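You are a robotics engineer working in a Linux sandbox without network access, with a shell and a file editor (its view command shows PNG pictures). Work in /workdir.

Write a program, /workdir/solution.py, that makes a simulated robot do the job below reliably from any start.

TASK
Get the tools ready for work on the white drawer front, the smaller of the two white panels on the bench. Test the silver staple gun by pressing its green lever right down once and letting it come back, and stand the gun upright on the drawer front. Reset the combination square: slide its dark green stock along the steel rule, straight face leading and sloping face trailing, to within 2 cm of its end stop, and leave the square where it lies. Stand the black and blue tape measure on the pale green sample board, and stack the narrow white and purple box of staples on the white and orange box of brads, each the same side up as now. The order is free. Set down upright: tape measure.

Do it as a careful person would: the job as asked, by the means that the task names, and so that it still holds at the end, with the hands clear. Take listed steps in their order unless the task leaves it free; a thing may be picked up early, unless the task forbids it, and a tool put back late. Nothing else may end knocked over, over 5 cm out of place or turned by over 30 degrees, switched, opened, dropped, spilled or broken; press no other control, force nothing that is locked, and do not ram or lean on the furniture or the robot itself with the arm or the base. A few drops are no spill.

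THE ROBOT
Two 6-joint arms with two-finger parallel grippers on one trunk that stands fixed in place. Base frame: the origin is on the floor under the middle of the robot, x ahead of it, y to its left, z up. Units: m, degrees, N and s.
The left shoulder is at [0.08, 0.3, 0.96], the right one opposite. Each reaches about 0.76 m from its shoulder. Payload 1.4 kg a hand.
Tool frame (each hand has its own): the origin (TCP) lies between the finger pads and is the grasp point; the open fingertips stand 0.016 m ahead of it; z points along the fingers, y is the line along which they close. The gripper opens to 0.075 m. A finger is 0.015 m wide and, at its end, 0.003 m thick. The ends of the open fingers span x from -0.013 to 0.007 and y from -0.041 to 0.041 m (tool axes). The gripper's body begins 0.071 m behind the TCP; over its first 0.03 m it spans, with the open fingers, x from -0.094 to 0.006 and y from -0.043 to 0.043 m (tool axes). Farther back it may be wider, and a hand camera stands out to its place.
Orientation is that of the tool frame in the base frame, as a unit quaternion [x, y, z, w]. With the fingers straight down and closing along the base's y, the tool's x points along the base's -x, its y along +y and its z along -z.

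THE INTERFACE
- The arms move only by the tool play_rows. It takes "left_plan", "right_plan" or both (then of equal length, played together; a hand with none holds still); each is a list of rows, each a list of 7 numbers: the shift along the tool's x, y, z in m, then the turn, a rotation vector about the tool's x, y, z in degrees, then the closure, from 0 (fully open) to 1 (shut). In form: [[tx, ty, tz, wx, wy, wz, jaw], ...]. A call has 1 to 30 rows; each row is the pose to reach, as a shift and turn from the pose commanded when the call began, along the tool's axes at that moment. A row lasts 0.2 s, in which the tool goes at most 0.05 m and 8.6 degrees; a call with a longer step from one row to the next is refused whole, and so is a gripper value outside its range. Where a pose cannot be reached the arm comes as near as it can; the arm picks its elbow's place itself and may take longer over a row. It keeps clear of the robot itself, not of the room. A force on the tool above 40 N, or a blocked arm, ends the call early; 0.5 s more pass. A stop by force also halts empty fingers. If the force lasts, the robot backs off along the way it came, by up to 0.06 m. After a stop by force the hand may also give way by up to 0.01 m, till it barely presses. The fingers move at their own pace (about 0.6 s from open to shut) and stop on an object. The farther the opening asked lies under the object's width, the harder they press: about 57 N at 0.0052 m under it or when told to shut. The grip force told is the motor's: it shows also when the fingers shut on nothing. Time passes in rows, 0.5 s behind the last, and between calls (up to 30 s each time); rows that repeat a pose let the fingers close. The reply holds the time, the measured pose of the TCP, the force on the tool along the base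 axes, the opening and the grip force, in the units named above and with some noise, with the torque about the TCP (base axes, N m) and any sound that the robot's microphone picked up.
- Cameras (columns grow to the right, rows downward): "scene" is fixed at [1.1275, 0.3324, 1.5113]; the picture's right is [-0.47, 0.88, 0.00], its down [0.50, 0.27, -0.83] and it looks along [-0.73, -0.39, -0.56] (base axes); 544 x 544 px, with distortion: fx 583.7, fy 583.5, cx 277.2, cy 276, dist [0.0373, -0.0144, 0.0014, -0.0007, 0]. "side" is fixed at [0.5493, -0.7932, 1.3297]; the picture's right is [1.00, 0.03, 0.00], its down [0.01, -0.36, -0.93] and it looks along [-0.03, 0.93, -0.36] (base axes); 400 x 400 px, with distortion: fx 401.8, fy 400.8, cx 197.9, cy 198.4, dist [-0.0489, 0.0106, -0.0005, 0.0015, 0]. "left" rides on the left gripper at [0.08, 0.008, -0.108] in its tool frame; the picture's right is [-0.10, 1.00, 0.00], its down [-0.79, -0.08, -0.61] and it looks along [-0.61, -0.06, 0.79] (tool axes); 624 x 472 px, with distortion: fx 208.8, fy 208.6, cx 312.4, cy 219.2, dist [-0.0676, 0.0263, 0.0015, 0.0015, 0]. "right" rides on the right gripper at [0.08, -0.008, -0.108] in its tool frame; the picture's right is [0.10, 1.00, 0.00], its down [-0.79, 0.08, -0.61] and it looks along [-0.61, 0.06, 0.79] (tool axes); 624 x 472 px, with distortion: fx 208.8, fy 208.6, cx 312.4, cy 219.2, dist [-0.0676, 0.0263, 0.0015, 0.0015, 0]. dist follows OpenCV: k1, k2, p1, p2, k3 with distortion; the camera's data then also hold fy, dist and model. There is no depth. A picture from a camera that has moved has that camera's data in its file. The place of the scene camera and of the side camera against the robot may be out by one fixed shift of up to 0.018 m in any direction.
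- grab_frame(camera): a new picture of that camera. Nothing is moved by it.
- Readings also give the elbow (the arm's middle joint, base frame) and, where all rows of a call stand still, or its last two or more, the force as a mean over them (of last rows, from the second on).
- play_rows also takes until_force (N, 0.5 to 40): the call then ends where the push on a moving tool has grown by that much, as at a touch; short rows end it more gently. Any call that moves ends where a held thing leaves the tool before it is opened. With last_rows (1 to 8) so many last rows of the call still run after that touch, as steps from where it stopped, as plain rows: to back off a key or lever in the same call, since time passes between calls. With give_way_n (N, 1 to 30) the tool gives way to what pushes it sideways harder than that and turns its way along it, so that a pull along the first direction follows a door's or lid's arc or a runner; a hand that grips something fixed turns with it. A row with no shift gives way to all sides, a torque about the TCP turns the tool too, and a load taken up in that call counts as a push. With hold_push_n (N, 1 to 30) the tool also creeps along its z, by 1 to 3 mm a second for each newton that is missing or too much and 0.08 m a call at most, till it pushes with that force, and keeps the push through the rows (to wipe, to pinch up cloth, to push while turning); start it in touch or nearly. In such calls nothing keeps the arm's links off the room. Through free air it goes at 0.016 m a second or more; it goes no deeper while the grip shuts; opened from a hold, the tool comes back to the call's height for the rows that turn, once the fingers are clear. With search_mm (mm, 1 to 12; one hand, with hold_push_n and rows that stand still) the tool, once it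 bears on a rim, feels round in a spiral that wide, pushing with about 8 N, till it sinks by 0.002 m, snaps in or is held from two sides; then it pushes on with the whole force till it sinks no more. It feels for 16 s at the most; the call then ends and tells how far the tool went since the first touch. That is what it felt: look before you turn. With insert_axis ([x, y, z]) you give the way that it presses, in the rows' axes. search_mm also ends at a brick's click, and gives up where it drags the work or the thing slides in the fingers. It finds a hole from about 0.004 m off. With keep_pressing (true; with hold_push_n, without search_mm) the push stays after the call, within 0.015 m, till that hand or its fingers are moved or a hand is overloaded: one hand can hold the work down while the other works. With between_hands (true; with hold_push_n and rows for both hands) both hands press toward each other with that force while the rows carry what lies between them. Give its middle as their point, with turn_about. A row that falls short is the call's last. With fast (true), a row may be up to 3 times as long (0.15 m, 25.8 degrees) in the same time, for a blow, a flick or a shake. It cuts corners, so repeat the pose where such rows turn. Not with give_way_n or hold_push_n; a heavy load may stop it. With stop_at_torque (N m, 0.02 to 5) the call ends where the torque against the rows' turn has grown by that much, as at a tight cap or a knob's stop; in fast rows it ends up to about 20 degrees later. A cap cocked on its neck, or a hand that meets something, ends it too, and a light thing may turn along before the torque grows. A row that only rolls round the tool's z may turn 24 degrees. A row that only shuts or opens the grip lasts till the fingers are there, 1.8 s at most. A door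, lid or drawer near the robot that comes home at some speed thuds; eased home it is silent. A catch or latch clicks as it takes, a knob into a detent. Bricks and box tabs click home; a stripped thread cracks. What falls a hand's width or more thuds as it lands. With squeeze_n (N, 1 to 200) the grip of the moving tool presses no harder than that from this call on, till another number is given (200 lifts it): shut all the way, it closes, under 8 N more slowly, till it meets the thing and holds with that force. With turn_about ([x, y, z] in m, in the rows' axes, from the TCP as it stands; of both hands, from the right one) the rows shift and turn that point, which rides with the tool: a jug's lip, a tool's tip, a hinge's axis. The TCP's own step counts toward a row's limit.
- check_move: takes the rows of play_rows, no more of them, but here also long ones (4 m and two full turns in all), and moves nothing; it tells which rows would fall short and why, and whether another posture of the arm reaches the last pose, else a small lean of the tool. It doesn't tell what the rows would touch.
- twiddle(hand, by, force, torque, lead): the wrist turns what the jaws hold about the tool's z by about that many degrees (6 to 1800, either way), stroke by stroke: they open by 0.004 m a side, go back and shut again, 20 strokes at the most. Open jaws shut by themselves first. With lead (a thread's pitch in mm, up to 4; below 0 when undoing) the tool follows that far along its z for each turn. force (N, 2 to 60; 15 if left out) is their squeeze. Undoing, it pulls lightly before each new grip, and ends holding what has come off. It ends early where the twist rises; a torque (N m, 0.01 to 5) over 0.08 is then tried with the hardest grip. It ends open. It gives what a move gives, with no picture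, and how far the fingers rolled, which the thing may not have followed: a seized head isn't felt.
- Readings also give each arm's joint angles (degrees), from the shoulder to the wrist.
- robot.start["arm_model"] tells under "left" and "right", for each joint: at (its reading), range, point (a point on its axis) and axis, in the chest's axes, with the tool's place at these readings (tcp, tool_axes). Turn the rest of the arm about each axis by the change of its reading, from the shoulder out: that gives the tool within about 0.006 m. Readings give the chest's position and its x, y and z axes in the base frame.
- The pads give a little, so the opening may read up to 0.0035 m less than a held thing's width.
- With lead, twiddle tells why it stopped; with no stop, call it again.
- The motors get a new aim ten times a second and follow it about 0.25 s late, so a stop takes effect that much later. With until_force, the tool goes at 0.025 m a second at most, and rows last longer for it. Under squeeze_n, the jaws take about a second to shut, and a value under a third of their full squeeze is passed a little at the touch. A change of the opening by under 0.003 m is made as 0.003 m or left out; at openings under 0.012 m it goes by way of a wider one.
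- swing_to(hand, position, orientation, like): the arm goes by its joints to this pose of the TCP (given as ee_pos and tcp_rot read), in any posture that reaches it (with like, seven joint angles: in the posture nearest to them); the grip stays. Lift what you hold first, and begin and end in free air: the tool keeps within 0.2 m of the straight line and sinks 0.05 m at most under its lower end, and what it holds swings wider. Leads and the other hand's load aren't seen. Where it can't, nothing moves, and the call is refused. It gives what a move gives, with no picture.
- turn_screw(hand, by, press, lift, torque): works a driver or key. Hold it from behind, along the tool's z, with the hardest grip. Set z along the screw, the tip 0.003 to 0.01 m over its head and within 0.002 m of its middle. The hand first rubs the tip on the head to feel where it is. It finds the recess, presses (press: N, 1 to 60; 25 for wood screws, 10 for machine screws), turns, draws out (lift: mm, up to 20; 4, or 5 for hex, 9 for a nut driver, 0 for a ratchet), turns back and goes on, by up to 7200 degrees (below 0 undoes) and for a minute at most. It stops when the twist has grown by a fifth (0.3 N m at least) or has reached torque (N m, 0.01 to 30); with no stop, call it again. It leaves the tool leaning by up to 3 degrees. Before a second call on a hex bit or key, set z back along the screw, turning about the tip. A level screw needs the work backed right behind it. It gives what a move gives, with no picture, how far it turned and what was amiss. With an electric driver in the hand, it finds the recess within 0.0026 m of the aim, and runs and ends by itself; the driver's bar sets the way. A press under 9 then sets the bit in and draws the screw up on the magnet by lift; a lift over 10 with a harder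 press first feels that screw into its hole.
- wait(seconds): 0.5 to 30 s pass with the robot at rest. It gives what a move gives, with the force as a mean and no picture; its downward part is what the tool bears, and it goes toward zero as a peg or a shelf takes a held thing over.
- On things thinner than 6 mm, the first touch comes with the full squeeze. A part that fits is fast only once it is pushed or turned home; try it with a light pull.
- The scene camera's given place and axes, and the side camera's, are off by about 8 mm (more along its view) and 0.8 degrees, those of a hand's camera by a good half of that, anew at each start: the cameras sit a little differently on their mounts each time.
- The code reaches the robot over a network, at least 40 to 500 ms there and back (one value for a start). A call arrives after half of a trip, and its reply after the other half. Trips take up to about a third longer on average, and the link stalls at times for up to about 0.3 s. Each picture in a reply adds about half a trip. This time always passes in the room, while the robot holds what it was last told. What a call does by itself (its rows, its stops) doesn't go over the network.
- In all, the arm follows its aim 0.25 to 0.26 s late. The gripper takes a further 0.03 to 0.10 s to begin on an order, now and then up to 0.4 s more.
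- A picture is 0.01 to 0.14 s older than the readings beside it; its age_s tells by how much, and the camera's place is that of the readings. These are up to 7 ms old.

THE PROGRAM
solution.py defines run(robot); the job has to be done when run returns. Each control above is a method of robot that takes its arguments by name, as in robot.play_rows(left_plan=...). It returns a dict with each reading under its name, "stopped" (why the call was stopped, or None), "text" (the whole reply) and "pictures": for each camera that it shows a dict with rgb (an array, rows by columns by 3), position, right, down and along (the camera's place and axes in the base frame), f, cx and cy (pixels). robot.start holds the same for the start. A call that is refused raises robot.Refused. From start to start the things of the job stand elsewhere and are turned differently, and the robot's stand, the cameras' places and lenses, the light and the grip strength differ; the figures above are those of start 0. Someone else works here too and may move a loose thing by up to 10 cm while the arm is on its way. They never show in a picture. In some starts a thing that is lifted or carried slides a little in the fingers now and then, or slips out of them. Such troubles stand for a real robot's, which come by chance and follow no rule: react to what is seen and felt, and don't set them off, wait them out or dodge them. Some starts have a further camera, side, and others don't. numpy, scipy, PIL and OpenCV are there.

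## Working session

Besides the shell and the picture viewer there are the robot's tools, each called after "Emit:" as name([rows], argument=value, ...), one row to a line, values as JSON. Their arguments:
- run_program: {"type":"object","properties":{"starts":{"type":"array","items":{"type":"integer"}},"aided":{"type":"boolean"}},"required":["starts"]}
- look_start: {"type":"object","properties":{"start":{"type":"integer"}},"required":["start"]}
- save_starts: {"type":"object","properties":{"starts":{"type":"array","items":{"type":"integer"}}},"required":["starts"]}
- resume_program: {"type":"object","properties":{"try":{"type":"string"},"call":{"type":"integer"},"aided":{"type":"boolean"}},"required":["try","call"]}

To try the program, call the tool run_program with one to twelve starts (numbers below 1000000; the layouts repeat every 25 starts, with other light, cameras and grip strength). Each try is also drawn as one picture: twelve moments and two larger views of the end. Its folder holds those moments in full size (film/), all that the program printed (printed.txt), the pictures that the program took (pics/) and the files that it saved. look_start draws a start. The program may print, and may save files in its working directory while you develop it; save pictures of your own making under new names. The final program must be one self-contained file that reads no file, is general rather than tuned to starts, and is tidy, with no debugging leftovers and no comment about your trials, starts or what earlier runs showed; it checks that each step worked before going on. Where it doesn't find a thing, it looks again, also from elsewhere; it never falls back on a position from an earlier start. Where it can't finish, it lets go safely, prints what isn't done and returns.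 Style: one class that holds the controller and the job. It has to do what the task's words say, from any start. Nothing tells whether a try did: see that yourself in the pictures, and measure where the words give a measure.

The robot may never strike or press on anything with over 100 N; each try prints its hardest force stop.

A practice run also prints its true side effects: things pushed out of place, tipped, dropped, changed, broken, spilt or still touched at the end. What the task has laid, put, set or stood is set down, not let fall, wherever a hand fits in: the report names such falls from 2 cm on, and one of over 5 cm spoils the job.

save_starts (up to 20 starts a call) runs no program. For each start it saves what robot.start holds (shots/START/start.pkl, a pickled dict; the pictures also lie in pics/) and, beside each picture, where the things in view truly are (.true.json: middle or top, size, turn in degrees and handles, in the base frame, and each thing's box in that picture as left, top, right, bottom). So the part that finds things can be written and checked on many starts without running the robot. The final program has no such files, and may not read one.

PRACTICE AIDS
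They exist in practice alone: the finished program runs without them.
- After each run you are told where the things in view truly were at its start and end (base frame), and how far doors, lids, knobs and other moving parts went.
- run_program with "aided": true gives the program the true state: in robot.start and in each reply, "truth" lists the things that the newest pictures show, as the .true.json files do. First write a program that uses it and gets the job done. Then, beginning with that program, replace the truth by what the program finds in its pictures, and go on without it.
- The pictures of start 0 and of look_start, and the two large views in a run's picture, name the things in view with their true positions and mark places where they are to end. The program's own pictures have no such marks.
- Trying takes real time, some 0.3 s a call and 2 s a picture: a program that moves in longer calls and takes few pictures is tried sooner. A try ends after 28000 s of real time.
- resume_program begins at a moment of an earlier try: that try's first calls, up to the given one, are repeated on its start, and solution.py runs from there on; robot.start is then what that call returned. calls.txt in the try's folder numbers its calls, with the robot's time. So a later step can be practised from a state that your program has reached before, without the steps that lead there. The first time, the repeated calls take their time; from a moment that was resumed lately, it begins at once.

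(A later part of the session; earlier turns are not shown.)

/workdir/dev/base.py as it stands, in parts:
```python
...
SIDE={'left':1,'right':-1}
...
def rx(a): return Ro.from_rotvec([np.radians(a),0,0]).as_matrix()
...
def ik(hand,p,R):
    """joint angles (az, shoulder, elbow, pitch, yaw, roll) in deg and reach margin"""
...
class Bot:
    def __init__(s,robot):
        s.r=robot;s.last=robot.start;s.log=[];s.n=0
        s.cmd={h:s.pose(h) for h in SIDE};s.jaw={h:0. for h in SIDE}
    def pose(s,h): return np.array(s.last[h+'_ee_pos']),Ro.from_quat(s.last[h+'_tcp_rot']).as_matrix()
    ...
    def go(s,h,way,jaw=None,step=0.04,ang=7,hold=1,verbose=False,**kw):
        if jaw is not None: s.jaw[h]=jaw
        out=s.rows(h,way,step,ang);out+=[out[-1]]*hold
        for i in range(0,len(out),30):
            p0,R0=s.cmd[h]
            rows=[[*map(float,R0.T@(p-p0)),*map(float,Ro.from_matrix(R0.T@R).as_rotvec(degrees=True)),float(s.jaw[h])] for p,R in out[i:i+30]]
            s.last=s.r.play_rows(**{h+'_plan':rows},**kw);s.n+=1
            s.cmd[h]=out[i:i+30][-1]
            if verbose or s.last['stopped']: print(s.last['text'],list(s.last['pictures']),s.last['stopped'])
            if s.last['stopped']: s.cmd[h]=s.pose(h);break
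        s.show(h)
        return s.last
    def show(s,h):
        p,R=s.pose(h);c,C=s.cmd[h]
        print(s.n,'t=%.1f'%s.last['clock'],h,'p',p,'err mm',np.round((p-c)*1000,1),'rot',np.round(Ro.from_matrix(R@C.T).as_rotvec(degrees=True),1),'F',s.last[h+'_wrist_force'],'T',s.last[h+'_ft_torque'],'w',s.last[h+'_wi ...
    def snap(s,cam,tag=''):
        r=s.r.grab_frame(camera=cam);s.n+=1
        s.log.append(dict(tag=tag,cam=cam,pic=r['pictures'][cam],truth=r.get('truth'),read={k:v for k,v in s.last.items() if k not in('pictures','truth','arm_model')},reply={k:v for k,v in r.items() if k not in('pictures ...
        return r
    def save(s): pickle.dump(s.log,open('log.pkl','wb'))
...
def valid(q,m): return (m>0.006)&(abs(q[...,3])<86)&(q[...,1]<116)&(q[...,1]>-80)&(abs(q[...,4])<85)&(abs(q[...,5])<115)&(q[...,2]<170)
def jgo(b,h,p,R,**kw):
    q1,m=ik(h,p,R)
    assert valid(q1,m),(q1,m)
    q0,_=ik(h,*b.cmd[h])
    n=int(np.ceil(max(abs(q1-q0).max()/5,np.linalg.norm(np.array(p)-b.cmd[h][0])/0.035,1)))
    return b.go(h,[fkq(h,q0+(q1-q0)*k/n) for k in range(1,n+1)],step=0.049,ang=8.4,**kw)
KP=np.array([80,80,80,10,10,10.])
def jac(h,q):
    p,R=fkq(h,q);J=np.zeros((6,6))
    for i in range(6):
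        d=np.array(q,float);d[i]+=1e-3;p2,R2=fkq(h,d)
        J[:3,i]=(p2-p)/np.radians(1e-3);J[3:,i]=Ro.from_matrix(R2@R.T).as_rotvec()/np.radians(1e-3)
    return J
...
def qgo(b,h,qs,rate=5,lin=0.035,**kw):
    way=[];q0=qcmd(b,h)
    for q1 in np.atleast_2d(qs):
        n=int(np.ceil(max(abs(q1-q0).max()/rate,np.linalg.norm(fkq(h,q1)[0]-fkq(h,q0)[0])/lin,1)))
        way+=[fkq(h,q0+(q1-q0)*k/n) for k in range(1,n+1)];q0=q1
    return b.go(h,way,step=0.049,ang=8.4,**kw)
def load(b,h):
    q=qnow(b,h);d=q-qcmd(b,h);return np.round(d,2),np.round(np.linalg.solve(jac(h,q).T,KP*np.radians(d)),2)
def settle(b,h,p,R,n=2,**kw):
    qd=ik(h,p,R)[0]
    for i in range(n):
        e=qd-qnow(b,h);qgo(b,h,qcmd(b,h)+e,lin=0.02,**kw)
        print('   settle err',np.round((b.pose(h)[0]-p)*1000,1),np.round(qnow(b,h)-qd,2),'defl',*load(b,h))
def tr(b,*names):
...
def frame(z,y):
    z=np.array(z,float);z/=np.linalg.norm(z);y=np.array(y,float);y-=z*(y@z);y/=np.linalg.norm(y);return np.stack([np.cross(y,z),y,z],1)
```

View /workdir/start0/pics/000_scene.png

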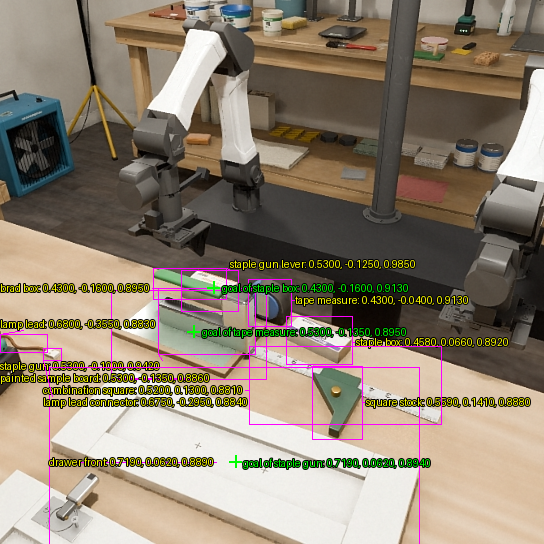

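```bash
cd /workdir; ls runs/006_start0/pics; cat dev/mont.py; cat dev/cam.py; cat runs/006_start0/printed.txt | cut -c1-260 | head -120
```

```text
000_left.json
000_left.png
000_right.json
000_right.png
000_scene.json
000_scene.png
000_side.json
000_side.png
005_left.json
005_left.png
007_right.json
007_right.png
012_right.json
012_right.png
016_right.json
016_right.png
019_right.json
019_right.png
038_right.json
038_right.png
041_right.json
041_right.png
042_scene.json
042_scene.png
045_right.json
045_right.png
053_right.json
053_right.png
054_scene.json
054_scene.png
055_side.json
055_side.png
060_right.json
060_right.png
068_right.json
068_right.png
069_scene.json
069_scene.png
070_side.json
070_side.png
import sys,cv2,numpy as np
out=sys.argv[1];cols=int(sys.argv[2]);sc=float(sys.argv[3]);ims=[]
for f in sys.argv[4:]:
    im=cv2.imread(f);im=cv2.resize(im,None,fx=sc,fy=sc,interpolation=cv2.INTER_CUBIC if sc>1 else cv2.INTER_AREA);cv2.putText(im,'/'.join(f.split('/')[-3::2]),(3,14),0,0.45,(0,255,255),1);ims.append(im)
H=max(i.shape[0] for i in ims);W=max(i.shape[1] for i in ims)
ims=[cv2.copyMakeBorder(i,0,H-i.shape[0],0,W-i.shape[1],0) for i in ims]
while len(ims)%cols: ims.append(ims[0]*0)
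cv2.imwrite(out,np.vstack([np.hstack(ims[i:i+cols]) for i in range(0,len(ims),cols)]))
import numpy as np, cv2, pickle
def proj(p,X,R=None,c=None):
    if R is None: R=np.array([p['right'],p['down'],p['along']]);c=np.array(p['position'])
    v=(np.asarray(X,float)-c)@R.T;x=v[...,0]/v[...,2];y=v[...,1]/v[...,2];k1,k2,p1,p2,k3=p['dist'];r=x*x+y*y;s=1+k1*r+k2*r*r
    return np.stack([p['f']*(x*s+2*p1*x*y+p2*(r+2*x*x))+p['cx'],p['fy']*(y*s+p1*(r+2*y*y)+2*p2*x*y)+p['cy']],-1)
def crop(p,box,sc,gamma=1):
    x0,y0,x1,y1=box;im=cv2.resize(p['rgb'][y0:y1,x0:x1,::-1],None,fx=sc,fy=sc,interpolation=cv2.INTER_CUBIC)
    im=(255*(im/255.)**gamma).astype(np.uint8)
    return im,lambda uv:np.round((np.asarray(uv)-[x0,y0]+0.5)*sc-0.5).astype(np.int32)
1 t=1.7 left p [0.2839 0.2982 1.0011] err mm [-1.2 -0.5 -3.4] rot [ 0.   0.8 -0.1] F [-0.5, 0.4, -2.1] T [-0.03, -0.04, 0.03] w 0.075 0.2 q [0.4, 0.0, 0.0, 100.0, 80.9, 89.9, -0.2]
2 t=3.4 right p [ 0.285  -0.2994  1.0024] err mm [-1.   0.7 -2.1] rot [-0.1  0.8  0. ] F [0.0, -0.8, -2.8] T [-0.03, -0.02, 0.05] w 0.075 0.1 q [-0.1, 0.0, 0.0, 99.6, 81.0, 89.6, -0.1]
3 t=6.3 left p [0.4186 0.1547 1.0649] err mm [-1.9  0.3  2.7] rot [-0.3 -0.2  0.2] F [-4.5, 1.9, -3.9] T [-0.02, -0.03, -0.06] w 0.075 0.1 q [21.9, 24.3, 0.0, 54.4, 83.9, 89.8, 0.1]
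5 t=9.5 right p [ 0.4192 -0.1543  1.0643] err mm [-1.3  0.1  2.1] rot [ 0.3 -0.3  0.1] F [-4.8, -1.6, -3.6] T [0.06, -0.01, 0.03] w 0.075 0.0 q [22.0, 24.5, 0.0, 54.3, 83.9, 89.9, 0.1]
7 t=12.0 left p [0.3388 0.2981 1.0835] err mm [ 4.  -1.9  1. ] rot [ 0.1 -0.3 -0.2] F [1.9, -0.4, 2.9] T [0.01, -0.02, 0.04] w 0.075 0.1 q [0.5, 0.6, 0.0, 79.1, 83.9, 90.2, 0.2]
(array([ 11.6461,  34.0624,  60.9178,  70.3151,  -2.9949, 101.2596]), np.float64(0.04307607914260997)) (array([ 11.6461,  36.2489,  50.3794,  78.667 ,  -2.9949, 101.2596]), np.float64(0.026120953163789484))
8 t=17.1 right p [ 0.5275 -0.166   1.0231] err mm [-2.5  2.   3.1] rot [-0.  -0.2  0.7] F [-5.8, -0.8, -2.9] T [0.05, -0.02, 0.05] w 0.075 0.1 q [11.9, 36.3, 0.0, 48.4, 80.4, 92.9, 100.9]
10 t=19.0 right p [ 0.5312 -0.1684  0.977 ] err mm [-1.1  1.7 -4.9] rot [0.  0.5 0.4] F [5.6, 1.6, 1.6] T [0.0, 0.06, 0.07] w 0.075 0.0 q [11.6, 34.9, 0.0, 61.3, 69.9, 92.9, 101.4]
   settle err [ 1.2 -0.4 -8. ] [-0.12  0.78  0.43 -0.52  0.14  0.16] defl [ 0.15  0.25  0.61 -0.38  0.19 -0.23] [-5.25 -0.76 -4.35  0.44 -1.54 -0.13]
11 t=20.1 right p [ 0.5298 -0.1685  0.9804] err mm [-1.2  1.2 -9.5] rot [-0.   1.1  0.2] F [-0.8, 0.6, -2.9] T [0.03, -0.04, 0.01] w 0.075 0.1 q [11.6, 34.5, 0.0, 61.2, 70.3, 92.9, 101.5]
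   settle err [-0.2 -0.5 -4.6] [-0.06  0.43  0.2  -0.01  0.03  0.21] defl [ 0.09  0.69  0.81 -0.39  0.22 -0.02] [-4.46 -0.72 -5.44  0.48 -1.42 -0.13]
12 t=21.2 right p [ 0.5299 -0.1685  0.9863] err mm [-1.2  0.7 -8.2] rot [-0.2  1.  -0. ] F [0.5, 0.2, -0.8] T [0.0, -0.03, 0.03] w 0.075 0.0 q [11.7, 33.9, 0.0, 60.9, 70.4, 93.2, 101.4]
   settle err [-0.1 -0.5  1.3] [ 0.02 -0.13 -0.1   0.15 -0.21  0.15] defl [ 0.11  0.56  0.71 -0.25  0.01  0.13] [-4.2  -0.52 -4.84  0.38 -1.31 -0.16]
14 t=23.6 right p [ 0.5281 -0.169   0.9872] err mm [-3.   0.2 -7.3] rot [-0.4  1.2  0.6] F [-2.3, 0.2, 0.0] T [0.02, -0.02, 0.11] w 0.0229 57.3 q [11.7, 33.7, 0.0, 60.9, 70.8, 93.3, 100.8]
      staple gun lever [0.53, -0.125, 0.985] None None -0.0
      staple gun [0.53, -0.1, 0.942] -91.0 0 None
16 t=25.8 right p [ 0.528  -0.1696  0.9855] err mm [10.9  4.5 20.6] rot [ 1.2 -4.4 -0.2] F [2.1, 0.6, 6.5] T [-0.13, 0.07, 0.03] w 0.0229 57.0 q [11.5, 33.7, 0.0, 61.2, 70.6, 93.1, 100.7]
  F 5 moved [-0.1 -0.6 -1.7] [ 0.22 -1.41 -1.35 -1.71  0.18  0.48] [ 4.03  1.72  7.03 -0.56  1.09  0.02]
      staple gun lever [0.53, -0.125, 0.985] None None 0.2
      staple gun [0.53, -0.1, 0.942] -91.0 0 None
17 t=27.6 right p [ 0.5267 -0.1704  0.9814] err mm [22.1  9.3 39.1] rot [ 3.5 -8.5 -0.4] F [-2.9, -0.1, 7.7] T [0.05, -0.01, -0.03] w 0.0229 56.8 q [11.2, 33.4, 0.0, 62.8, 69.5, 92.1, 100.7]
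  F 10 moved [-1.4 -1.4 -5.8] [ 0.   -3.17 -1.84 -3.94  1.68  0.67] [-3.73 -0.7   7.02  0.25 -1.07 -0.15]
      staple gun lever [0.529, -0.125, 0.983] None None 1.7
      staple gun [0.53, -0.1, 0.942] -91.0 0 None
18 t=29.4 right p [ 0.526  -0.1697  0.9751] err mm [32.7 15.  52.9] rot [  5.3 -11.5  -1. ] F [2.6, 0.4, 14.6] T [0.03, 0.08, -0.04] w 0.0229 57.1 q [10.8, 33.4, 0.0, 64.2, 68.5, 91.0, 101.0]
  F 14 moved [ -2.1  -0.7 -12.1] [ 0.03 -4.07 -3.09 -5.06  2.89  1.4 ] [ 2.94  0.93 14.01 -0.22  0.72 -0.  ]
      staple gun lever [0.529, -0.125, 0.98] None None 4.4
      staple gun [0.53, -0.1, 0.942] -91.0 0 None
19 t=31.1 right p [ 0.5254 -0.1688  0.9681] err mm [45.  21.2 67.6] rot [  7.5 -14.9  -1.3] F [-1.4, -0.6, 14.7] T [0.04, 0.06, -0.07] w 0.0229 57.1 q [10.3, 32.9, 0.0, 67.0, 66.1, 89.1, 101.1]
  F 18 moved [ -2.7   0.2 -19.1] [-0.01 -5.37 -3.93 -6.71  4.52  1.8 ] [ 2.11  0.65 17.31 -0.08  0.47 -0.04]
      staple gun lever [0.529, -0.125, 0.976] None None 7.5
      staple gun [0.53, -0.1, 0.942] -91.0 0 None
20 t=32.8 right p [ 0.5235 -0.1684  0.9611] err mm [57.3 27.2 82.3] rot [  9.5 -18.6  -1.7] F [0.7, 0.4, 21.4] T [0.1, 0.21, -0.06] w 0.0229 57.1 q [9.8, 32.1, 0.0, 70.3, 63.5, 87.3, 101.2]
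  F 22 moved [ -4.6   0.6 -26.1] [-0.02 -7.1  -4.3  -8.52  6.05  2.08] [-6.29 -0.76 17.77  0.47 -1.7  -0.51]
      staple gun lever [0.529, -0.124, 0.974] None None 9.7
      staple gun [0.53, -0.1, 0.942] -91.0 0 None
21 t=34.5 right p [ 0.523  -0.1678  0.9516] err mm [72.3 33.6 93.7] rot [ 11.4 -21.9  -2.1] F [3.0, 0.8, 24.8] T [0.03, 0.22, -0.13] w 0.0229 56.9 q [9.3, 32.1, 0.0, 72.8, 61.1, 85.7, 101.4]
  F 26 moved [ -5.1   1.2 -35.6] [ -0.    -8.13  -5.37 -10.01   7.52   2.42] [-2.92 -0.   22.86  0.21 -0.88 -0.39]
      staple gun lever [0.529, -0.124, 0.971] None None 12.0
      staple gun [0.53, -0.1, 0.942] -91.0 0 None
22 t=36.2 right p [ 0.5229 -0.1665  0.9445] err mm [ 89.6  40.6 109.5] rot [ 13.9 -25.6  -2.7] F [2.8, 0.5, 29.1] T [0.04, 0.05, -0.13] w 0.0229 57.0 q [8.7, 31.8, 0.0, 75.4, 58.4, 83.5, 101.6]
  F 30 moved [ -5.2   2.5 -42.7] [ -0.15  -9.51  -6.91 -11.12   9.74   2.65] [ 2.76  0.31 30.45 -0.18  0.69  0.01]
      staple gun lever [0.529, -0.123, 0.968] None None 15.0
      staple gun [0.53, -0.1, 0.942] -91.0 0 None
clock: 37.7
left_ee_pos: [0.3382, 0.2985, 1.083]
left_tcp_rot: [0.001, 0.99, 0.001, 0.141]
left_wrist_force: [-0.3, -0.8, -1.5]
left_ft_torque: [0.04, 0.08, -0.02]
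left_width: 0.075
left_grip_force: 0.0
left_joint angles: [0.4, 0.6, 0.0, 79.3, 83.9, 90.2, 0.2]
left_elbow: [0.0832, 0.2999, 1.224]
right_ee_pos: [0.5342, -0.1623, 0.9779]
right_tcp_rot: [0.707, 0.678, 0.198, 0.038]
right_wrist_force: [-8.2, -5.1, 9.2]
right_ft_torque: [0.14, 0.01, 0.13]
right_width: 0.0232
right_grip_force: 56.7
right_joint angles: [8.0, 28.0, 0.0, 76.6, 54.1, 80.4, 102.2]
right_elbow: [0.2021, -0.28, 1.193]
right joints allow a turn about the tool's z of: [10.0, -230.0]
chest position: [-0.0001, -0.0001, 0.9602]
chest axes: [[1.0, 0.0, 0.0001], [0.0, 1.0, 0.0001], [-0.0001, -0.0001, 1.0]]
heard: thud
stops so far: 1
stopped in row 4 (right hand): the arm was blocked; the commanded pose is now the measured one [] stopped in row 4 (right hand): the arm was blocked; the commanded pose is now the measured one
23 t=37.7 right p [ 0.5342 -0.1623  0.9779] err mm [0. 0. 0.] rot [0. 0. 0.] F [-8.2, -5.1, 9.2] T [0.14, 0.01, 0.13] w 0.0232 56.7 q [8.0, 28.0, 0.0, 76.6, 54.1, 80.4, 102.2]
  F 34 moved [ 6.1  6.7 -9.3] [0. 0. 0. 0. 0. 0.] [-0.  0. -0.  0.  0. -0.]
      staple gun lever [0.54, -0.12, 0.982] None None 2.9
      staple gun [0.542, -0.096, 0.942] -96.0 0 None
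24 t=39.6 right p [ 0.5388 -0.1639  0.9842] err mm [10.7  5.1 -3. ] rot [ 1.6 -1.  -1.8] F [-3.9, -1.4, 3.8] T [0.38, -0.22, -0.2] w 0.0229 57.3 q [11.8, 35.1, 0.0, 60.0, 69.1, 92.5, 103.0]
      staple gun lever [0.544, -0.121, 0.985] None None -0.0
      staple gun [0.545, -0.096, 0.942] -94.0 1 None
25 t=41.7 right p [ 0.5187 -0.1713  0.9524] err mm [ -9.4  -2.3 -34.8] rot [-2.2  5.9 -0.4] F [-1.4, 0.2, -0.7] T [0.1, -0.01, -0.05] w 0.075 0.0 q [12.0, 37.5, 0.0, 61.1, 73.1, 94.3, 101.3]
      staple gun lever [0.542, -0.121, 0.985] None None -0.0
      staple gun [0.544, -0.096, 0.942] -94.0 0 None
26 t=43.3 right p [ 0.5225 -0.1689  0.9839] err mm [ -7.5  -0.9 -36.1] rot [-3.   6.1  0.2] F [-5.6, -2.0, -2.5] T [0.05, -0.04, 0.03] w 0.075 0.1 q [12.4, 40.9, 0.0, 48.2, 82.8, 94.8, 101.4]
27 t=46.0 right p [ 0.365  -0.2044  1.0736] err mm [  4.    3.8 -18.7] rot [-3.2  6.4  0. ] F [0.0, 0.4, 0.5] T [0.04, -0.02, 0.01] w 0.075 0.1 q [11.7, 6.4, 0.0, 76.1, 84.5, 92.4, 61.1]
[[-0.2425  0.      0.9701]
 [ 0.9701  0.      0.2425]
 [ 0.      1.      0.    ]] (array([ 20.9058,  25.2169, 136.088 , -71.3049,  -6.8696,  90.    ]), np.float64(0.26703909805146375))
28 t=52.7 right p [ 0.4567 -0.1161  1.    ] err mm [ -3.3  -1.1 -36. ] rot [-3.6  6.9  0.2] F [3.7, -0.6, -0.6] T [-0.03, 0.07, 0.02] w 0.0409 0.0 q [22.2, 1.9, 0.0, 150.8, -54.8, 97.9, 89.3]
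30 t=54.9 right p [ 0.4727 -0.1082  0.9849] err mm [ -8.4  -0.7 -36.9] rot [-3.6  6.5 -0. ] F [-2.7, -0.9, 2.3] T [-0.05, 0.09, -0.01] w 0.0409 0.0 q [22.6, 17.9, 0.0, 150.4, -78.7, 98.7, 89.9]
   settle err [-8.8 -1.1 -1.1] [ 0.55 -0.35  2.13 -2.25 -0.69 -0.13] defl [ 0.48  0.04  2.63  4.56 -0.43 -0.88] [-13.61  -2.83   2.22  -0.57   1.24  -0.77]
31 t=56.0 right p [ 0.4811 -0.107   0.9893] err mm [ -8.9  -0.5 -33.9] rot [-3.2  6.  -0.3] F [-2.5, -0.3, 1.0] T [0.0, -0.08, -0.08] w 0.0409 0.0 q [22.3, 18.2, 0.0, 148.3, -77.2, 98.6, 90.1]
   settle err [-0.4  0.1  3.3] [ 0.2  -0.24  0.07 -0.44 -0.46  0.07] defl [ 0.68 -0.19  2.7   4.13 -0.89 -0.81] [-15.44  -2.23   2.95  -0.61   1.35  -1.09]
34 t=58.2 right p [ 0.5293 -0.0946  0.981 ] err mm [ -9.6   0.8 -39.6] rot [-2.9  5.8 -0.1] F [-3.5, -1.2, 1.6] T [0.02, -0.03, -0.01] w 0.0409 0.1 q [21.0, 26.5, 0.0, 136.3, -73.2, 96.8, 90.0]
   settle err [-0.7  0.4 -5. ] [ 0.03  1.34  0.26 -1.91  0.12  0.1 ] defl [ 0.71  1.15  2.96  2.22 -0.77 -0.72] [-14.    -1.82  -6.     0.39  -0.98  -1.03]
35 t=59.3 right p [ 0.5306 -0.095   0.9743] err mm [ -8.8   0.9 -51.6] rot [-3.3  7.2 -0. ] F [0.7, 0.6, -3.0] T [0.03, -0.02, -0.04] w 0.0409 0.0 q [20.8, 26.4, 0.0, 136.0, -70.9, 96.7, 90.0]
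   settle err [  0.6   0.  -11.7] [-0.05  1.29 -0.04  0.21  0.09  0.06] defl [ 0.66  2.43  2.93  2.43 -0.67 -0.65] [ -9.72  -0.48 -12.73   1.08  -2.52  -0.85]
37 t=61.6 right p [ 0.5311 -0.0948  0.9823] err mm [ -8.3   1.1 -43.6] rot [-3.2  5.5  0.1] F [-1.0, 0.3, -0.8] T [-0.27, 0.15, -0.07] w 0.0096 57.3 q [20.8, 26.3, 0.0, 135.9, -72.5, 96.7, 89.6]
      staple gun lever [0.533, -0.121, 0.985] None None -0.0
      staple gun [0.537, -0.096, 0.942] -99.0 0 None
38 t=62.7 right p [ 0.5311 -0.0951  0.9839] err mm [ -6.4   1.3 -56.2] rot [-3.8  7.8  0.1] F [3.4, 2.0, -4.8] T [0.19, -0.36, -0.01] w 0.0096 56.7 q [20.8, 23.7, 0.0, 135.5, -66.8, 96.8, 90.3]
   settle err [  1.1  -0.1 -12.1] [-0.08  0.56 -0.24  2.12  0.07  0.24] defl [ 0.5   2.78  2.53  3.28 -0.36 -0.86] [ -5.1    0.41 -13.94   1.12  -2.65  -0.54]
      staple gun lever [0.534, -0.122, 0.985] None None -0.0
      staple gun [0.536, -0.097, 0.942] -100.0 2 None
39 t=64.0 right p [ 0.5301 -0.0963  0.9859] err mm [ -3.9   0.8 -76.6] rot [-5.  11.7 -0. ] F [1.2, 0.6, -6.7] T [0.24, -0.18, -0.07] w 0.0096 56.8 q [20.8, 21.6, 0.0, 135.5, -63.0, 96.9, 90.3]
   settle err [  0.1  -1.3 -20.1] [-0.15  0.61  0.08  3.4   0.03  0.29] defl [ 0.35  3.4   2.61  6.68 -0.33 -0.57] [ -1.8    1.   -14.66   1.08  -2.19  -0.35]
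      staple gun lever [0.532, -0.123, 0.987] None None -0.0
      staple gun [0.534, -0.098, 0.944] -100.0 4 None
40 t=65.3 right p [ 0.528  -0.0953  0.9895] err mm [  -1.2    2.3 -103.2] rot [-7.4 16.1 -0.2] F [1.1, 1.0, -8.7] T [0.23, -0.13, 0.01] w 0.0096 57.0 q [21.0, 19.9, 0.0, 135.4, -60.6, 97.1, 89.3]
   settle err [ -2.   -0.3 -26.5] [ 0.12  0.85  0.55  3.48 -0.21 -0.71] defl [ 0.47  4.24  3.16 10.16 -0.54 -1.29] [ -0.75   2.03 -16.82   1.01  -2.1   -0.45]
      staple gun lever [0.531, -0.123, 0.99] None None -0.0
      staple gun [0.532, -0.099, 0.946] -100.0 5 None
41 t=66.7 right p [ 0.528  -0.0959  0.9905] err mm [   3.5    3.9 -128.2] rot [-9.9 20.4 -0.4] F [1.0, 1.0, -9.9] T [0.0, -0.01, -0.07] w 0.0096 57.1 q [20.9, 19.8, 0.0, 135.4, -60.5, 97.0, 89.2]
   settle err [ -2.   -0.9 -25.5] [ 0.03  0.67  0.57  3.53 -0.13 -0.86] defl [ 0.5   4.92  3.73 13.69 -0.67 -2.15] [ -0.68   2.24 -18.12   0.85  -1.84  -0.49]
      staple gun lever [0.53, -0.123, 0.99] None None -0.0
      staple gun [0.531, -0.099, 0.946] -100.0 5 None
(array([ 22.1903,  57.3667,  66.4166, -33.7834,  -8.1541,  90.    ]), np.float64(0.05352000802985607))
clock: 70.2
left_ee_pos: [0.3382, 0.2987, 1.083]
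left_tcp_rot: [0.001, 0.99, 0.002, 0.141]
left_wrist_force: [0.4, 0.0, 0.2]
left_ft_torque: [0.01, -0.03, 0.01]
left_width: 0.075
left_grip_force: 0.0
left_joint angles: [0.3, 0.6, 0.0, 79.3, 83.9, 90.2, 0.2]
left_elbow: [0.0832, 0.2999, 1.224]
```

```bash
cd /workdir; P=runs/006_start0/pics; python dev/mont.py view/m.png 3 1 $P/005_left.png $P/007_right.png $P/012_right.png $P/016_right.png $P/019_right.png $P/038_right.png $P/041_right.png $P/045_right.png $P/068_right.png
```

```text
(no output)
```

View /workdir/view/m.png

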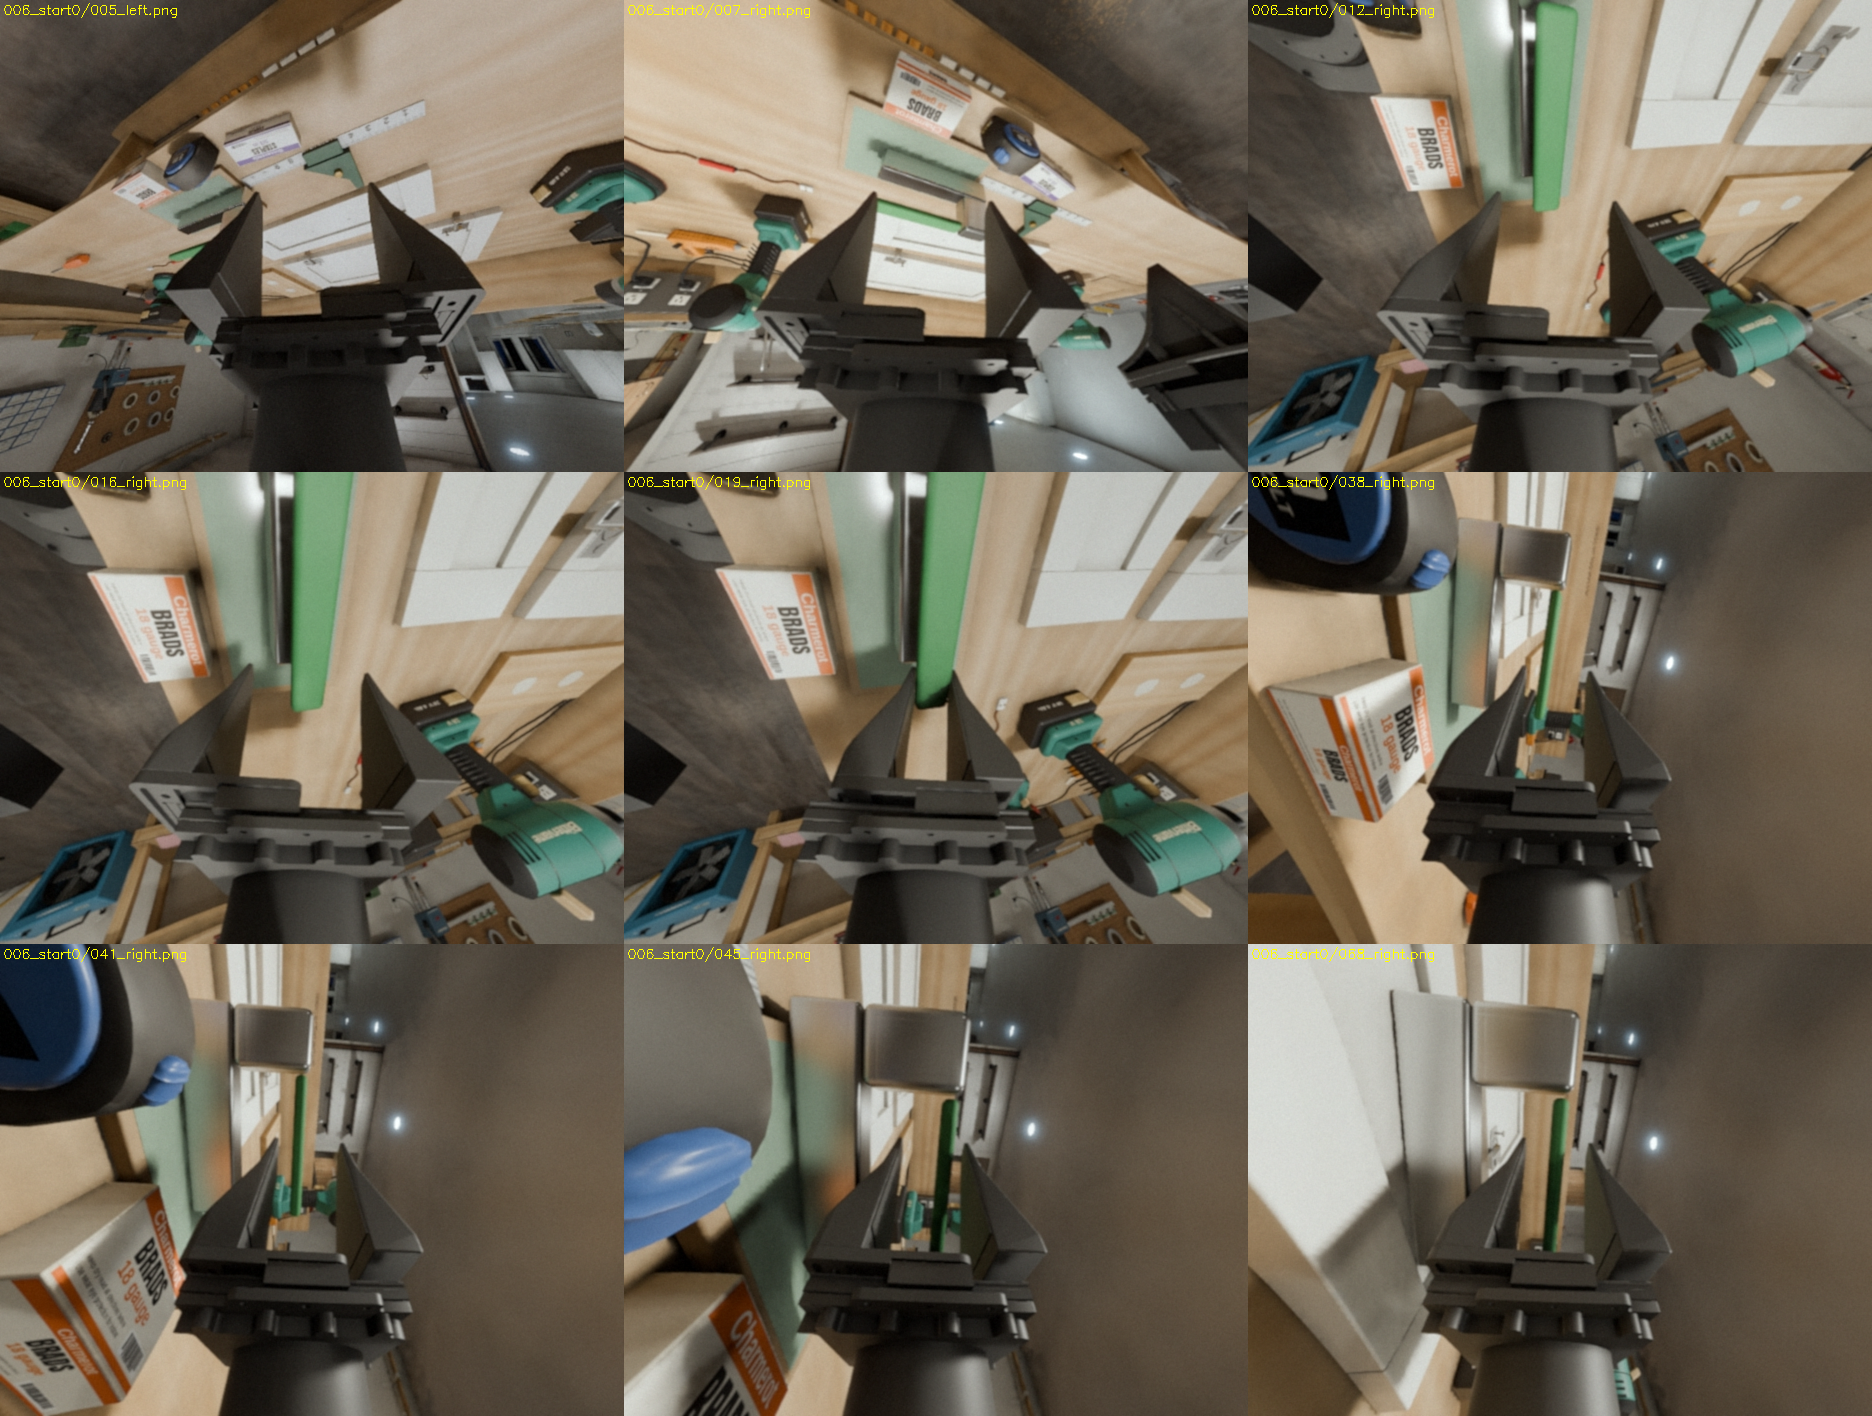

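```bash
cd /workdir; cat runs/006_start0/printed.txt | cut -c1-230 | sed -n 120,220p; grep -h -B12 -A3 "blocked" runs/00[345]*/printed.txt | cut -c1-200 | head -60; cat runs/006_start0/calls.txt | head -30 | cut -c1-200
```

```text
left_elbow: [0.0832, 0.2999, 1.224]
right_ee_pos: [0.6235, -0.0555, 0.9928]
right_tcp_rot: [0.443, 0.577, 0.536, 0.428]
right_wrist_force: [0.0, 1.1, -1.1]
right_ft_torque: [0.19, -0.07, -0.02]
right_width: 0.0096
right_grip_force: 57.2
right_joint angles: [21.4, 36.7, 0.0, 107.5, -50.9, 97.4, 89.4]
right_elbow: [0.226, -0.235, 1.172]
right joints allow a turn about the tool's z of: [20.0, -200.0]
chest position: [-0.0, 0.0, 0.9602]
chest axes: [[1.0, 0.0, 0.0], [0.0, 1.0, 0.0], [0.0, 0.0, 1.0]]
stops so far: 2
stopped in row 7 (right hand): the arm was blocked; the commanded pose is now the measured one [] stopped in row 7 (right hand): the arm was blocked; the commanded pose is now the measured one
45 t=70.2 right p [ 0.6235 -0.0555  0.9928] err mm [0. 0. 0.] rot [0. 0. 0.] F [0.0, 1.1, -1.1] T [0.19, -0.07, -0.02] w 0.0096 57.2 q [21.4, 36.7, 0.0, 107.5, -50.9, 97.4, 89.4]
   settle err [ -3.   -4.  -23.2] [-0.28  0.49  1.54  1.37  0.13 -0.65] defl [0. 0. 0. 0. 0. 0.] [-0. -0. -0.  0.  0.  0.]
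      staple gun lever [0.627, -0.084, 0.994] None None -0.0
      staple gun [0.629, -0.06, 0.951] -100.0 3 None
46 t=73.0 right p [ 0.7182 -0.0086  0.9907] err mm [ -4.8  -0.6 -25.3] rot [-2.5  3.7  0.5] F [-7.8, -3.8, -3.2] T [0.11, -0.08, 0.08] w 0.0096 56.8 q [22.2, 57.0, 0.0, 68.8, -31.6, 97.7, 89.1]
   settle err [ -4.8  -0.6 -25.3] [-0.01 -0.31  2.22  2.31  0.49 -0.93] defl [-0.01 -0.31  2.22  2.31  0.49 -0.93] [-24.15 -10.07  -0.99   0.02  -0.34  -0.43]
47 t=74.3 right p [ 0.7225 -0.0075  0.9907] err mm [ -3.7   0.6 -50.7] rot [-4.2  7.2  0.3] F [-8.8, -4.2, -2.7] T [0.01, 0.06, 0.06] w 0.0096 56.5 q [22.3, 58.3, 0.0, 66.8, -31.1, 98.4, 89.7]
   settle err [ -0.5   0.5 -25.3] [ 0.11  0.9   0.37  2.57 -0.25 -0.25] defl [ 0.09  0.59  2.59  4.87  0.24 -1.18] [-22.26  -8.97  -2.4   -0.02  -0.15  -0.44]
      staple gun lever [0.726, -0.036, 0.988] None None -0.0
      staple gun [0.727, -0.012, 0.944] -100.0 4 None
49 t=75.9 right p [ 0.7232 -0.0068  0.9903] err mm [ -1.5   2.6 -61.3] rot [-5.8  9.3  0.2] F [-6.4, -3.9, -3.2] T [-0.05, 0.29, 0.12] w 0.0096 56.9 q [22.3, 59.0, 0.0, 66.7, -33.3, 98.3, 89.4]
   settle err [  0.2   1.2 -10.7] [ 0.14  0.16 -0.45  2.81 -0.23 -0.66] defl [ 0.23  0.75  2.13  7.69  0.01 -1.83] [-14.54  -5.36  -0.75  -0.5    0.86  -0.39]
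      staple gun lever [0.727, -0.035, 0.987] None None -0.0
      staple gun [0.729, -0.011, 0.944] -99.0 3 None
clock: 77.5
left_ee_pos: [0.3382, 0.2987, 1.083]
left_tcp_rot: [0.001, 0.99, 0.002, 0.141]
left_wrist_force: [-0.2, -0.7, -0.2]
left_ft_torque: [0.03, -0.01, 0.02]
left_width: 0.075
left_grip_force: 0.1
left_joint angles: [0.3, 0.6, 0.0, 79.3, 83.9, 90.2, 0.2]
left_elbow: [0.0832, 0.2999, 1.224]
right_ee_pos: [0.7225, -0.0046, 0.9851]
right_tcp_rot: [0.433, 0.569, 0.553, 0.427]
right_wrist_force: [-0.1, 0.1, 0.4]
right_ft_torque: [-0.08, 0.15, 0.0]
right_width: 0.0096
right_grip_force: 56.9
right_joint angles: [22.2, 60.3, 0.0, 67.0, -36.0, 97.1, 89.8]
right_elbow: [0.291, -0.206, 1.0911]
right joints allow a turn about the tool's z of: [20.0, -200.0]
chest position: [-0.0001, 0.0, 0.9602]
chest axes: [[1.0, 0.0, 0.0001], [0.0, 1.0, 0.0], [-0.0001, 0.0, 1.0]]
stops so far: 3
stopped in row 2 (right hand): the arm was blocked; the commanded pose is now the measured one [] stopped in row 2 (right hand): the arm was blocked; the commanded pose is now the measured one
50 t=77.5 right p [ 0.7225 -0.0046  0.9851] err mm [0. 0. 0.] rot [0. 0. 0.] F [-0.1, 0.1, 0.4] T [-0.08, 0.15, 0.0] w 0.0096 56.9 q [22.2, 60.3, 0.0, 67.0, -36.0, 97.1, 89.8]
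   settle err [-0.5  3.4 -5.9] [ 0.03  0.32 -0.63  1.64  0.99 -0.24] defl [0. 0. 0. 0. 0. 0.] [-0. -0. -0.  0.  0.  0.]
      staple gun lever [0.726, -0.032, 0.984] None None -0.0
      staple gun [0.729, -0.007, 0.941] -98.0 1 None
51 t=78.6 right p [ 0.7217 -0.006   0.9842] err mm [-1.3  2.   3.2] rot [-0.7  0.3  0.8] F [1.3, -1.0, 1.9] T [-0.19, 0.12, 0.0] w 0.0096 56.9 q [22.2, 60.4, 0.0, 67.8, -37.8, 97.3, 89.4]
   settle err [-1.3  2.   3.2] [-0.02 -0.66 -0.08  1.23  0.86 -0.51] defl [-0.02 -0.66 -0.08  1.23  0.86 -0.51] [-1.78 -1.07  2.37 -0.38  0.7   0.16]
      staple gun lever [0.725, -0.032, 0.984] None None -0.0
      staple gun [0.728, -0.007, 0.941] -98.0 0 None
52 t=79.7 right p [ 0.7217 -0.0057  0.9838] err mm [-2.5  4.4  6. ] rot [-1.3  0.3  1.6] F [-2.1, -1.5, 2.9] T [-0.32, 0.38, 0.23] w 0.0096 57.0 q [22.2, 60.6, 0.0, 67.8, -38.2, 97.5, 89.4]
   settle err [-1.3  2.3  2.8] [ 0.05 -0.45 -0.06  0.65  0.69 -0.6 ] defl [ 0.03 -1.11 -0.15  1.88  1.55 -1.11] [-3.06 -1.7   3.91 -0.67  1.11  0.27]
      staple gun lever [0.725, -0.031, 0.984] None None -0.0
      staple gun [0.728, -0.007, 0.941] -98.0 0 None
53 t=80.8 right p [ 0.721  -0.0048  0.9843] err mm [-0.7  0.9  0.5] rot [-0.1 -0.1  0.2] F [-1.2, -0.2, -0.3] T [-0.08, 0.1, 0.07] w 0.0096 56.7 q [22.3, 60.5, 0.0, 67.8, -38.3, 97.3, 89.3]
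      staple gun lever [0.724, -0.031, 0.984] None None -0.0
      staple gun [0.728, -0.007, 0.941] -98.0 0 None
54 t=82.8 right p [ 0.721  -0.0049  0.9843] err mm [-0.7  0.8  0.5] rot [-0.1 -0.1  0.2] F [-0.2, -0.2, -0.7] T [-0.05, 0.07, 0.07] w 0.0415 0.1 q [22.3, 60.5, 0.0, 67.8, -38.3, 97.3, 89.3]
      staple gun lever [0.724, -0.031, 0.984] None None -0.0
      staple gun [0.728, -0.007, 0.941] -98.0 0 None
58 t=85.6 right p [ 0.6655 -0.0216  0.9757] err mm [ 1.8 -0.6 -8.2] rot [-0.2  0.4 -0.2] F [5.6, 1.8, -1.8] T [-0.05, 0.07, 0.02] w 0.0415 0.1 q [23.0, 49.4, 0.0, 91.6, -50.4, 98.4, 89.4]
      staple gun lever [0.724, -0.031, 0.984] None None -0.0
      staple gun [0.728, -0.007, 0.941] -98.0 0 None
1 1.7 s play_rows
2 3.4 s play_rows
3 6.3 s play_rows
4 6.5 s grab_frame
5 9.5 s play_rows
6 9.8 s grab_frame
7 12.0 s play_rows
8 17.1 s play_rows
9 17.4 s grab_frame
10 19.0 s play_rows
11 20.1 s play_rows
12 21.2 s play_rows
13 21.4 s grab_frame
14 23.6 s play_rows
15 23.8 s grab_frame
16 25.8 s play_rows
17 27.6 s play_rows
18 29.4 s play_rows
19 31.1 s play_rows
20 32.8 s play_rows
21 34.5 s play_rows
22 36.2 s play_rows
23 37.7 s play_rows
24 39.6 s play_rows
25 41.7 s play_rows
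26 43.3 s play_rows
27 46.0 s play_rows
28 52.7 s play_rows
29 52.9 s grab_frame
30 54.9 s play_rows
```

```bash
cd /workdir; python -c "
import json
t=json.load(open('shots/0/pics/000_scene.true.json'))
print(json.dumps(t,indent=0)[:3500].replace('\n',' '))"
```

```text
{ "time_s": 0.0, "things": [ { "name": "staple gun lever", "centre": [ 0.53, -0.125, 0.985 ], "handles": [ [ 0.53, -0.16, 0.99 ] ], "moves": "turns", "axis": [ 1.0, 0.0, 0.0 ], "pivot": [ 0.53, -0.06, 0.985 ], "now": -0.0, "shut_open": [ 0.0, 18.0 ], "box": [ 153, 268, 226, 299 ] }, { "name": "staple gun", "centre": [ 0.53, -0.1, 0.942 ], "size": [ 0.17, 0.028, 0.1 ], "yaw": -90.0, "tilt": 0, "foot_top_z": [ 0.892, 0.992 ], "box": [ 158, 288, 255, 354 ] }, { "name": "drawer front", "centre": [ 0.719, 0.062, 0.889 ], "size": [ 0.45, 0.15, 0.019 ], "yaw": -86.0, "tilt": 0, "foot_top_z": [ 0.88, 0.899 ], "box": [ 49, 367, 419, 555 ] }, { "name": "tape measure", "centre": [ 0.43, -0.04, 0.913 ], "size": [ 0.072, 0.032, 0.067 ], "yaw": -90.0, "tilt": 1, "foot_top_z": [ 0.88, 0.947 ], "box": [ 248, 279, 291, 326 ] }, { "name": "painted sample board", "centre": [ 0.53, -0.135, 0.886 ], "size": [ 0.22, 0.13, 0.012 ], "yaw": -90.0, "tilt": 0, "foot_top_z": [ 0.88, 0.892 ], "box": [ 111, 290, 266, 379 ] }, { "name": "square stock", "centre": [ 0.559, 0.141, 0.888 ], "handles": [ [ 0.56, 0.14, 0.902 ] ], "moves": "slides", "axis": [ 0.0, -1.0, 0.0 ], "now": 0.08, "shut_open": [ 0.0, 0.18 ], "box": [ 312, 366, 362, 439 ] }, { "name": "staple box", "centre": [ 0.458, 0.066, 0.892 ], "size": [ 0.1, 0.04, 0.025 ], "yaw": -98.0, "tilt": 0, "foot_top_z": [ 0.88, 0.905 ], "box": [ 286, 316, 352, 364 ] }, { "name": "brad box", "centre": [ 0.43, -0.16, 0.895 ], "size": [ 0.085, 0.055, 0.03 ], "yaw": -90.0, "tilt": 0, "foot_top_z":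 [ 0.88, 0.91 ], "box": [ 181, 270, 238, 311 ] }, { "name": "combination square", "centre": [ 0.52, 0.13, 0.881 ], "size": [ 0.3, 0.024, 0.003 ], "yaw": -90.0, "tilt": 0, "foot_top_z": [ 0.88, 0.883 ], "box": [ 249, 346, 441, 424 ] }, { "name": "lamp lead connector", "centre": [ 0.675, -0.295, 0.884 ], "size": [ 0.022, 0.014, 0.008 ], "yaw": -90.0, "tilt": 0, "foot_top_z": [ 0.88, 0.888 ], "box": [ 43, 348, 61, 360 ] }, { "name": "lamp lead", "centre": [ 0.68, -0.355, 0.883 ], "corners": [ [ 0.68, -0.402, 0.883 ], [ 0.675, -0.309, 0.882 ], [ 0.675, -0.309, 0.882 ], [ 0.68, -0.402, 0.883 ] ], "top_z": 0.883, "box": [ 0, 334, 47, 352 ] }, { "name": "cross-head screwdriver", "centre": [ 0.52, -0.695, 0.895 ], "size": [ 0.19, 0.027, 0.031 ], "yaw": -90.0, "tilt": 0, "foot_top_z": [ 0.88, 0.911 ] }, { "name": "lamp lead", "centre": [ 0.68, -0.505, 0.883 ], "corners": [ [ 0.68, -0.458, 0.883 ], [ 0.68, -0.458, 0.883 ], [ 0.675, -0.551, 0.883 ], [ 0.675, -0.551, 0.883 ] ], "top_z": 0.883 } ] }
```

```bash
cd /workdir; python - <<'E'
import re
s=open('dev/base.py').read()
s=s.replace("if verbose or s.last['stopped']: print(s.last['text'],list(s.last['pictures']),s.last['stopped'])","""if verbose: print(s.last['text'])
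            for l in s.last['text'].split('\\n'):
                if l.startswith('heard') or l.startswith('stopped') or 'short' in l: print('   !!',l)""")
s=s.replace("        s.show(h)\n        return s.last","        if s.loud: s.show(h)\n        return s.last").replace("s.log=[];s.n=0","s.log=[];s.n=0;s.loud=False")
s=s.replace("print('   settle err'","b.loud and print('   settle err'")
s+='''
def T_(b,name):
    for t in b.last.get('truth') or []:
        if t['name']==name: return t
def ts(b,*names):
    o=''
    for n in names:
        t=T_(b,n)
        if t: o+=' | %s %s %s'%(n[-6:],t['centre'],(t['now'] if 'now' in t else (t.get('yaw'),t.get('tilt'))))
    return o
def lift(b):
    for h in SIDE:
        p,R=b.cmd[h];b.go(h,[(p+[-0.02,0,0.12],R)])
        qgo(b,h,[0,0,80,84,0,0])
'''
open('dev/base.py','w').write(s)
E
cat > dev/e5.py <<'E'
def run(robot):
    b=Bot(robot);lift(b)
    T={t['name']:t for t in robot.start['truth']}
    h='right';L=0.118
    pv=np.array(T['staple gun lever']['pivot'])
    for a in range(10,50,2):
        R=frame([np.sin(np.radians(a)),0,-np.cos(np.radians(a))],[1,0,0])
        arc=lambda d:pv+L*np.array([0,-np.cos(np.radians(d)),-np.sin(np.radians(d))])
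        if valid(*ik(h,arc(0)+[0,0,0.03],R)):break
    print('tilt',a,ik(h,arc(0),R))
    jgo(b,h,arc(0)+[0,0,0.03],R)
    settle(b,h,arc(0)+[0,0,0.003],R,3);b.snap(h,'pinch')
    b.go(h,[b.cmd[h]],jaw=1,hold=4);b.snap(h,'pinched');b.show(h)
    p0,R0=b.pose(h)
    for F in (8,14,18,22,25,27,29,30,31,32,33,34,35,36,37,38):
        p,_=b.pose(h);ang=min(18,np.degrees(np.arcsin(np.clip((p0[2]-p[2])/L,0,0.4)))+1)
        pd=p0+arc(ang)-arc(0);pd[2]=p[2];qd=ik(h,pd,rx(ang*0.5)@R0)[0]
        qc=qd+np.degrees(jac(h,qd).T@[0,0,-F,0,0,0]/KP)
        qgo(b,h,qc,lin=0.01,hold=1);print(b.n,'F',F,'moved',np.round((b.pose(h)[0]-p0)*1000,1),load(b,h)[0],b.last[h+'_wrist_force'],ts(b,'staple gun lever','staple gun'))
        if b.last['stopped']:break
    b.snap(h,'pressed')
    b.go(h,[b.cmd[h]],jaw=0,hold=4);print(ts(b,'staple gun lever','staple gun'))
    p,R=b.pose(h)
    r=robot.swing_to(hand=h,position=list(p0+[0,0,0.03]),orientation=list(Ro.from_matrix(R0).as_quat()),like=b.last[h+'_joint angles']);b.last=r;print(r['text']);b.cmd[h]=(p0+[0,0,.03],R0);b.show(h)
    b.go(h,[b.cmd[h]]);b.show(h)
    b.go(h,[(b.cmd[h][0]+[-.05,0,0],R0)]);b.show(h)
    b.save()
E
cat dev/base.py dev/e5.py > solution.py
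```

```text
(no output)
```

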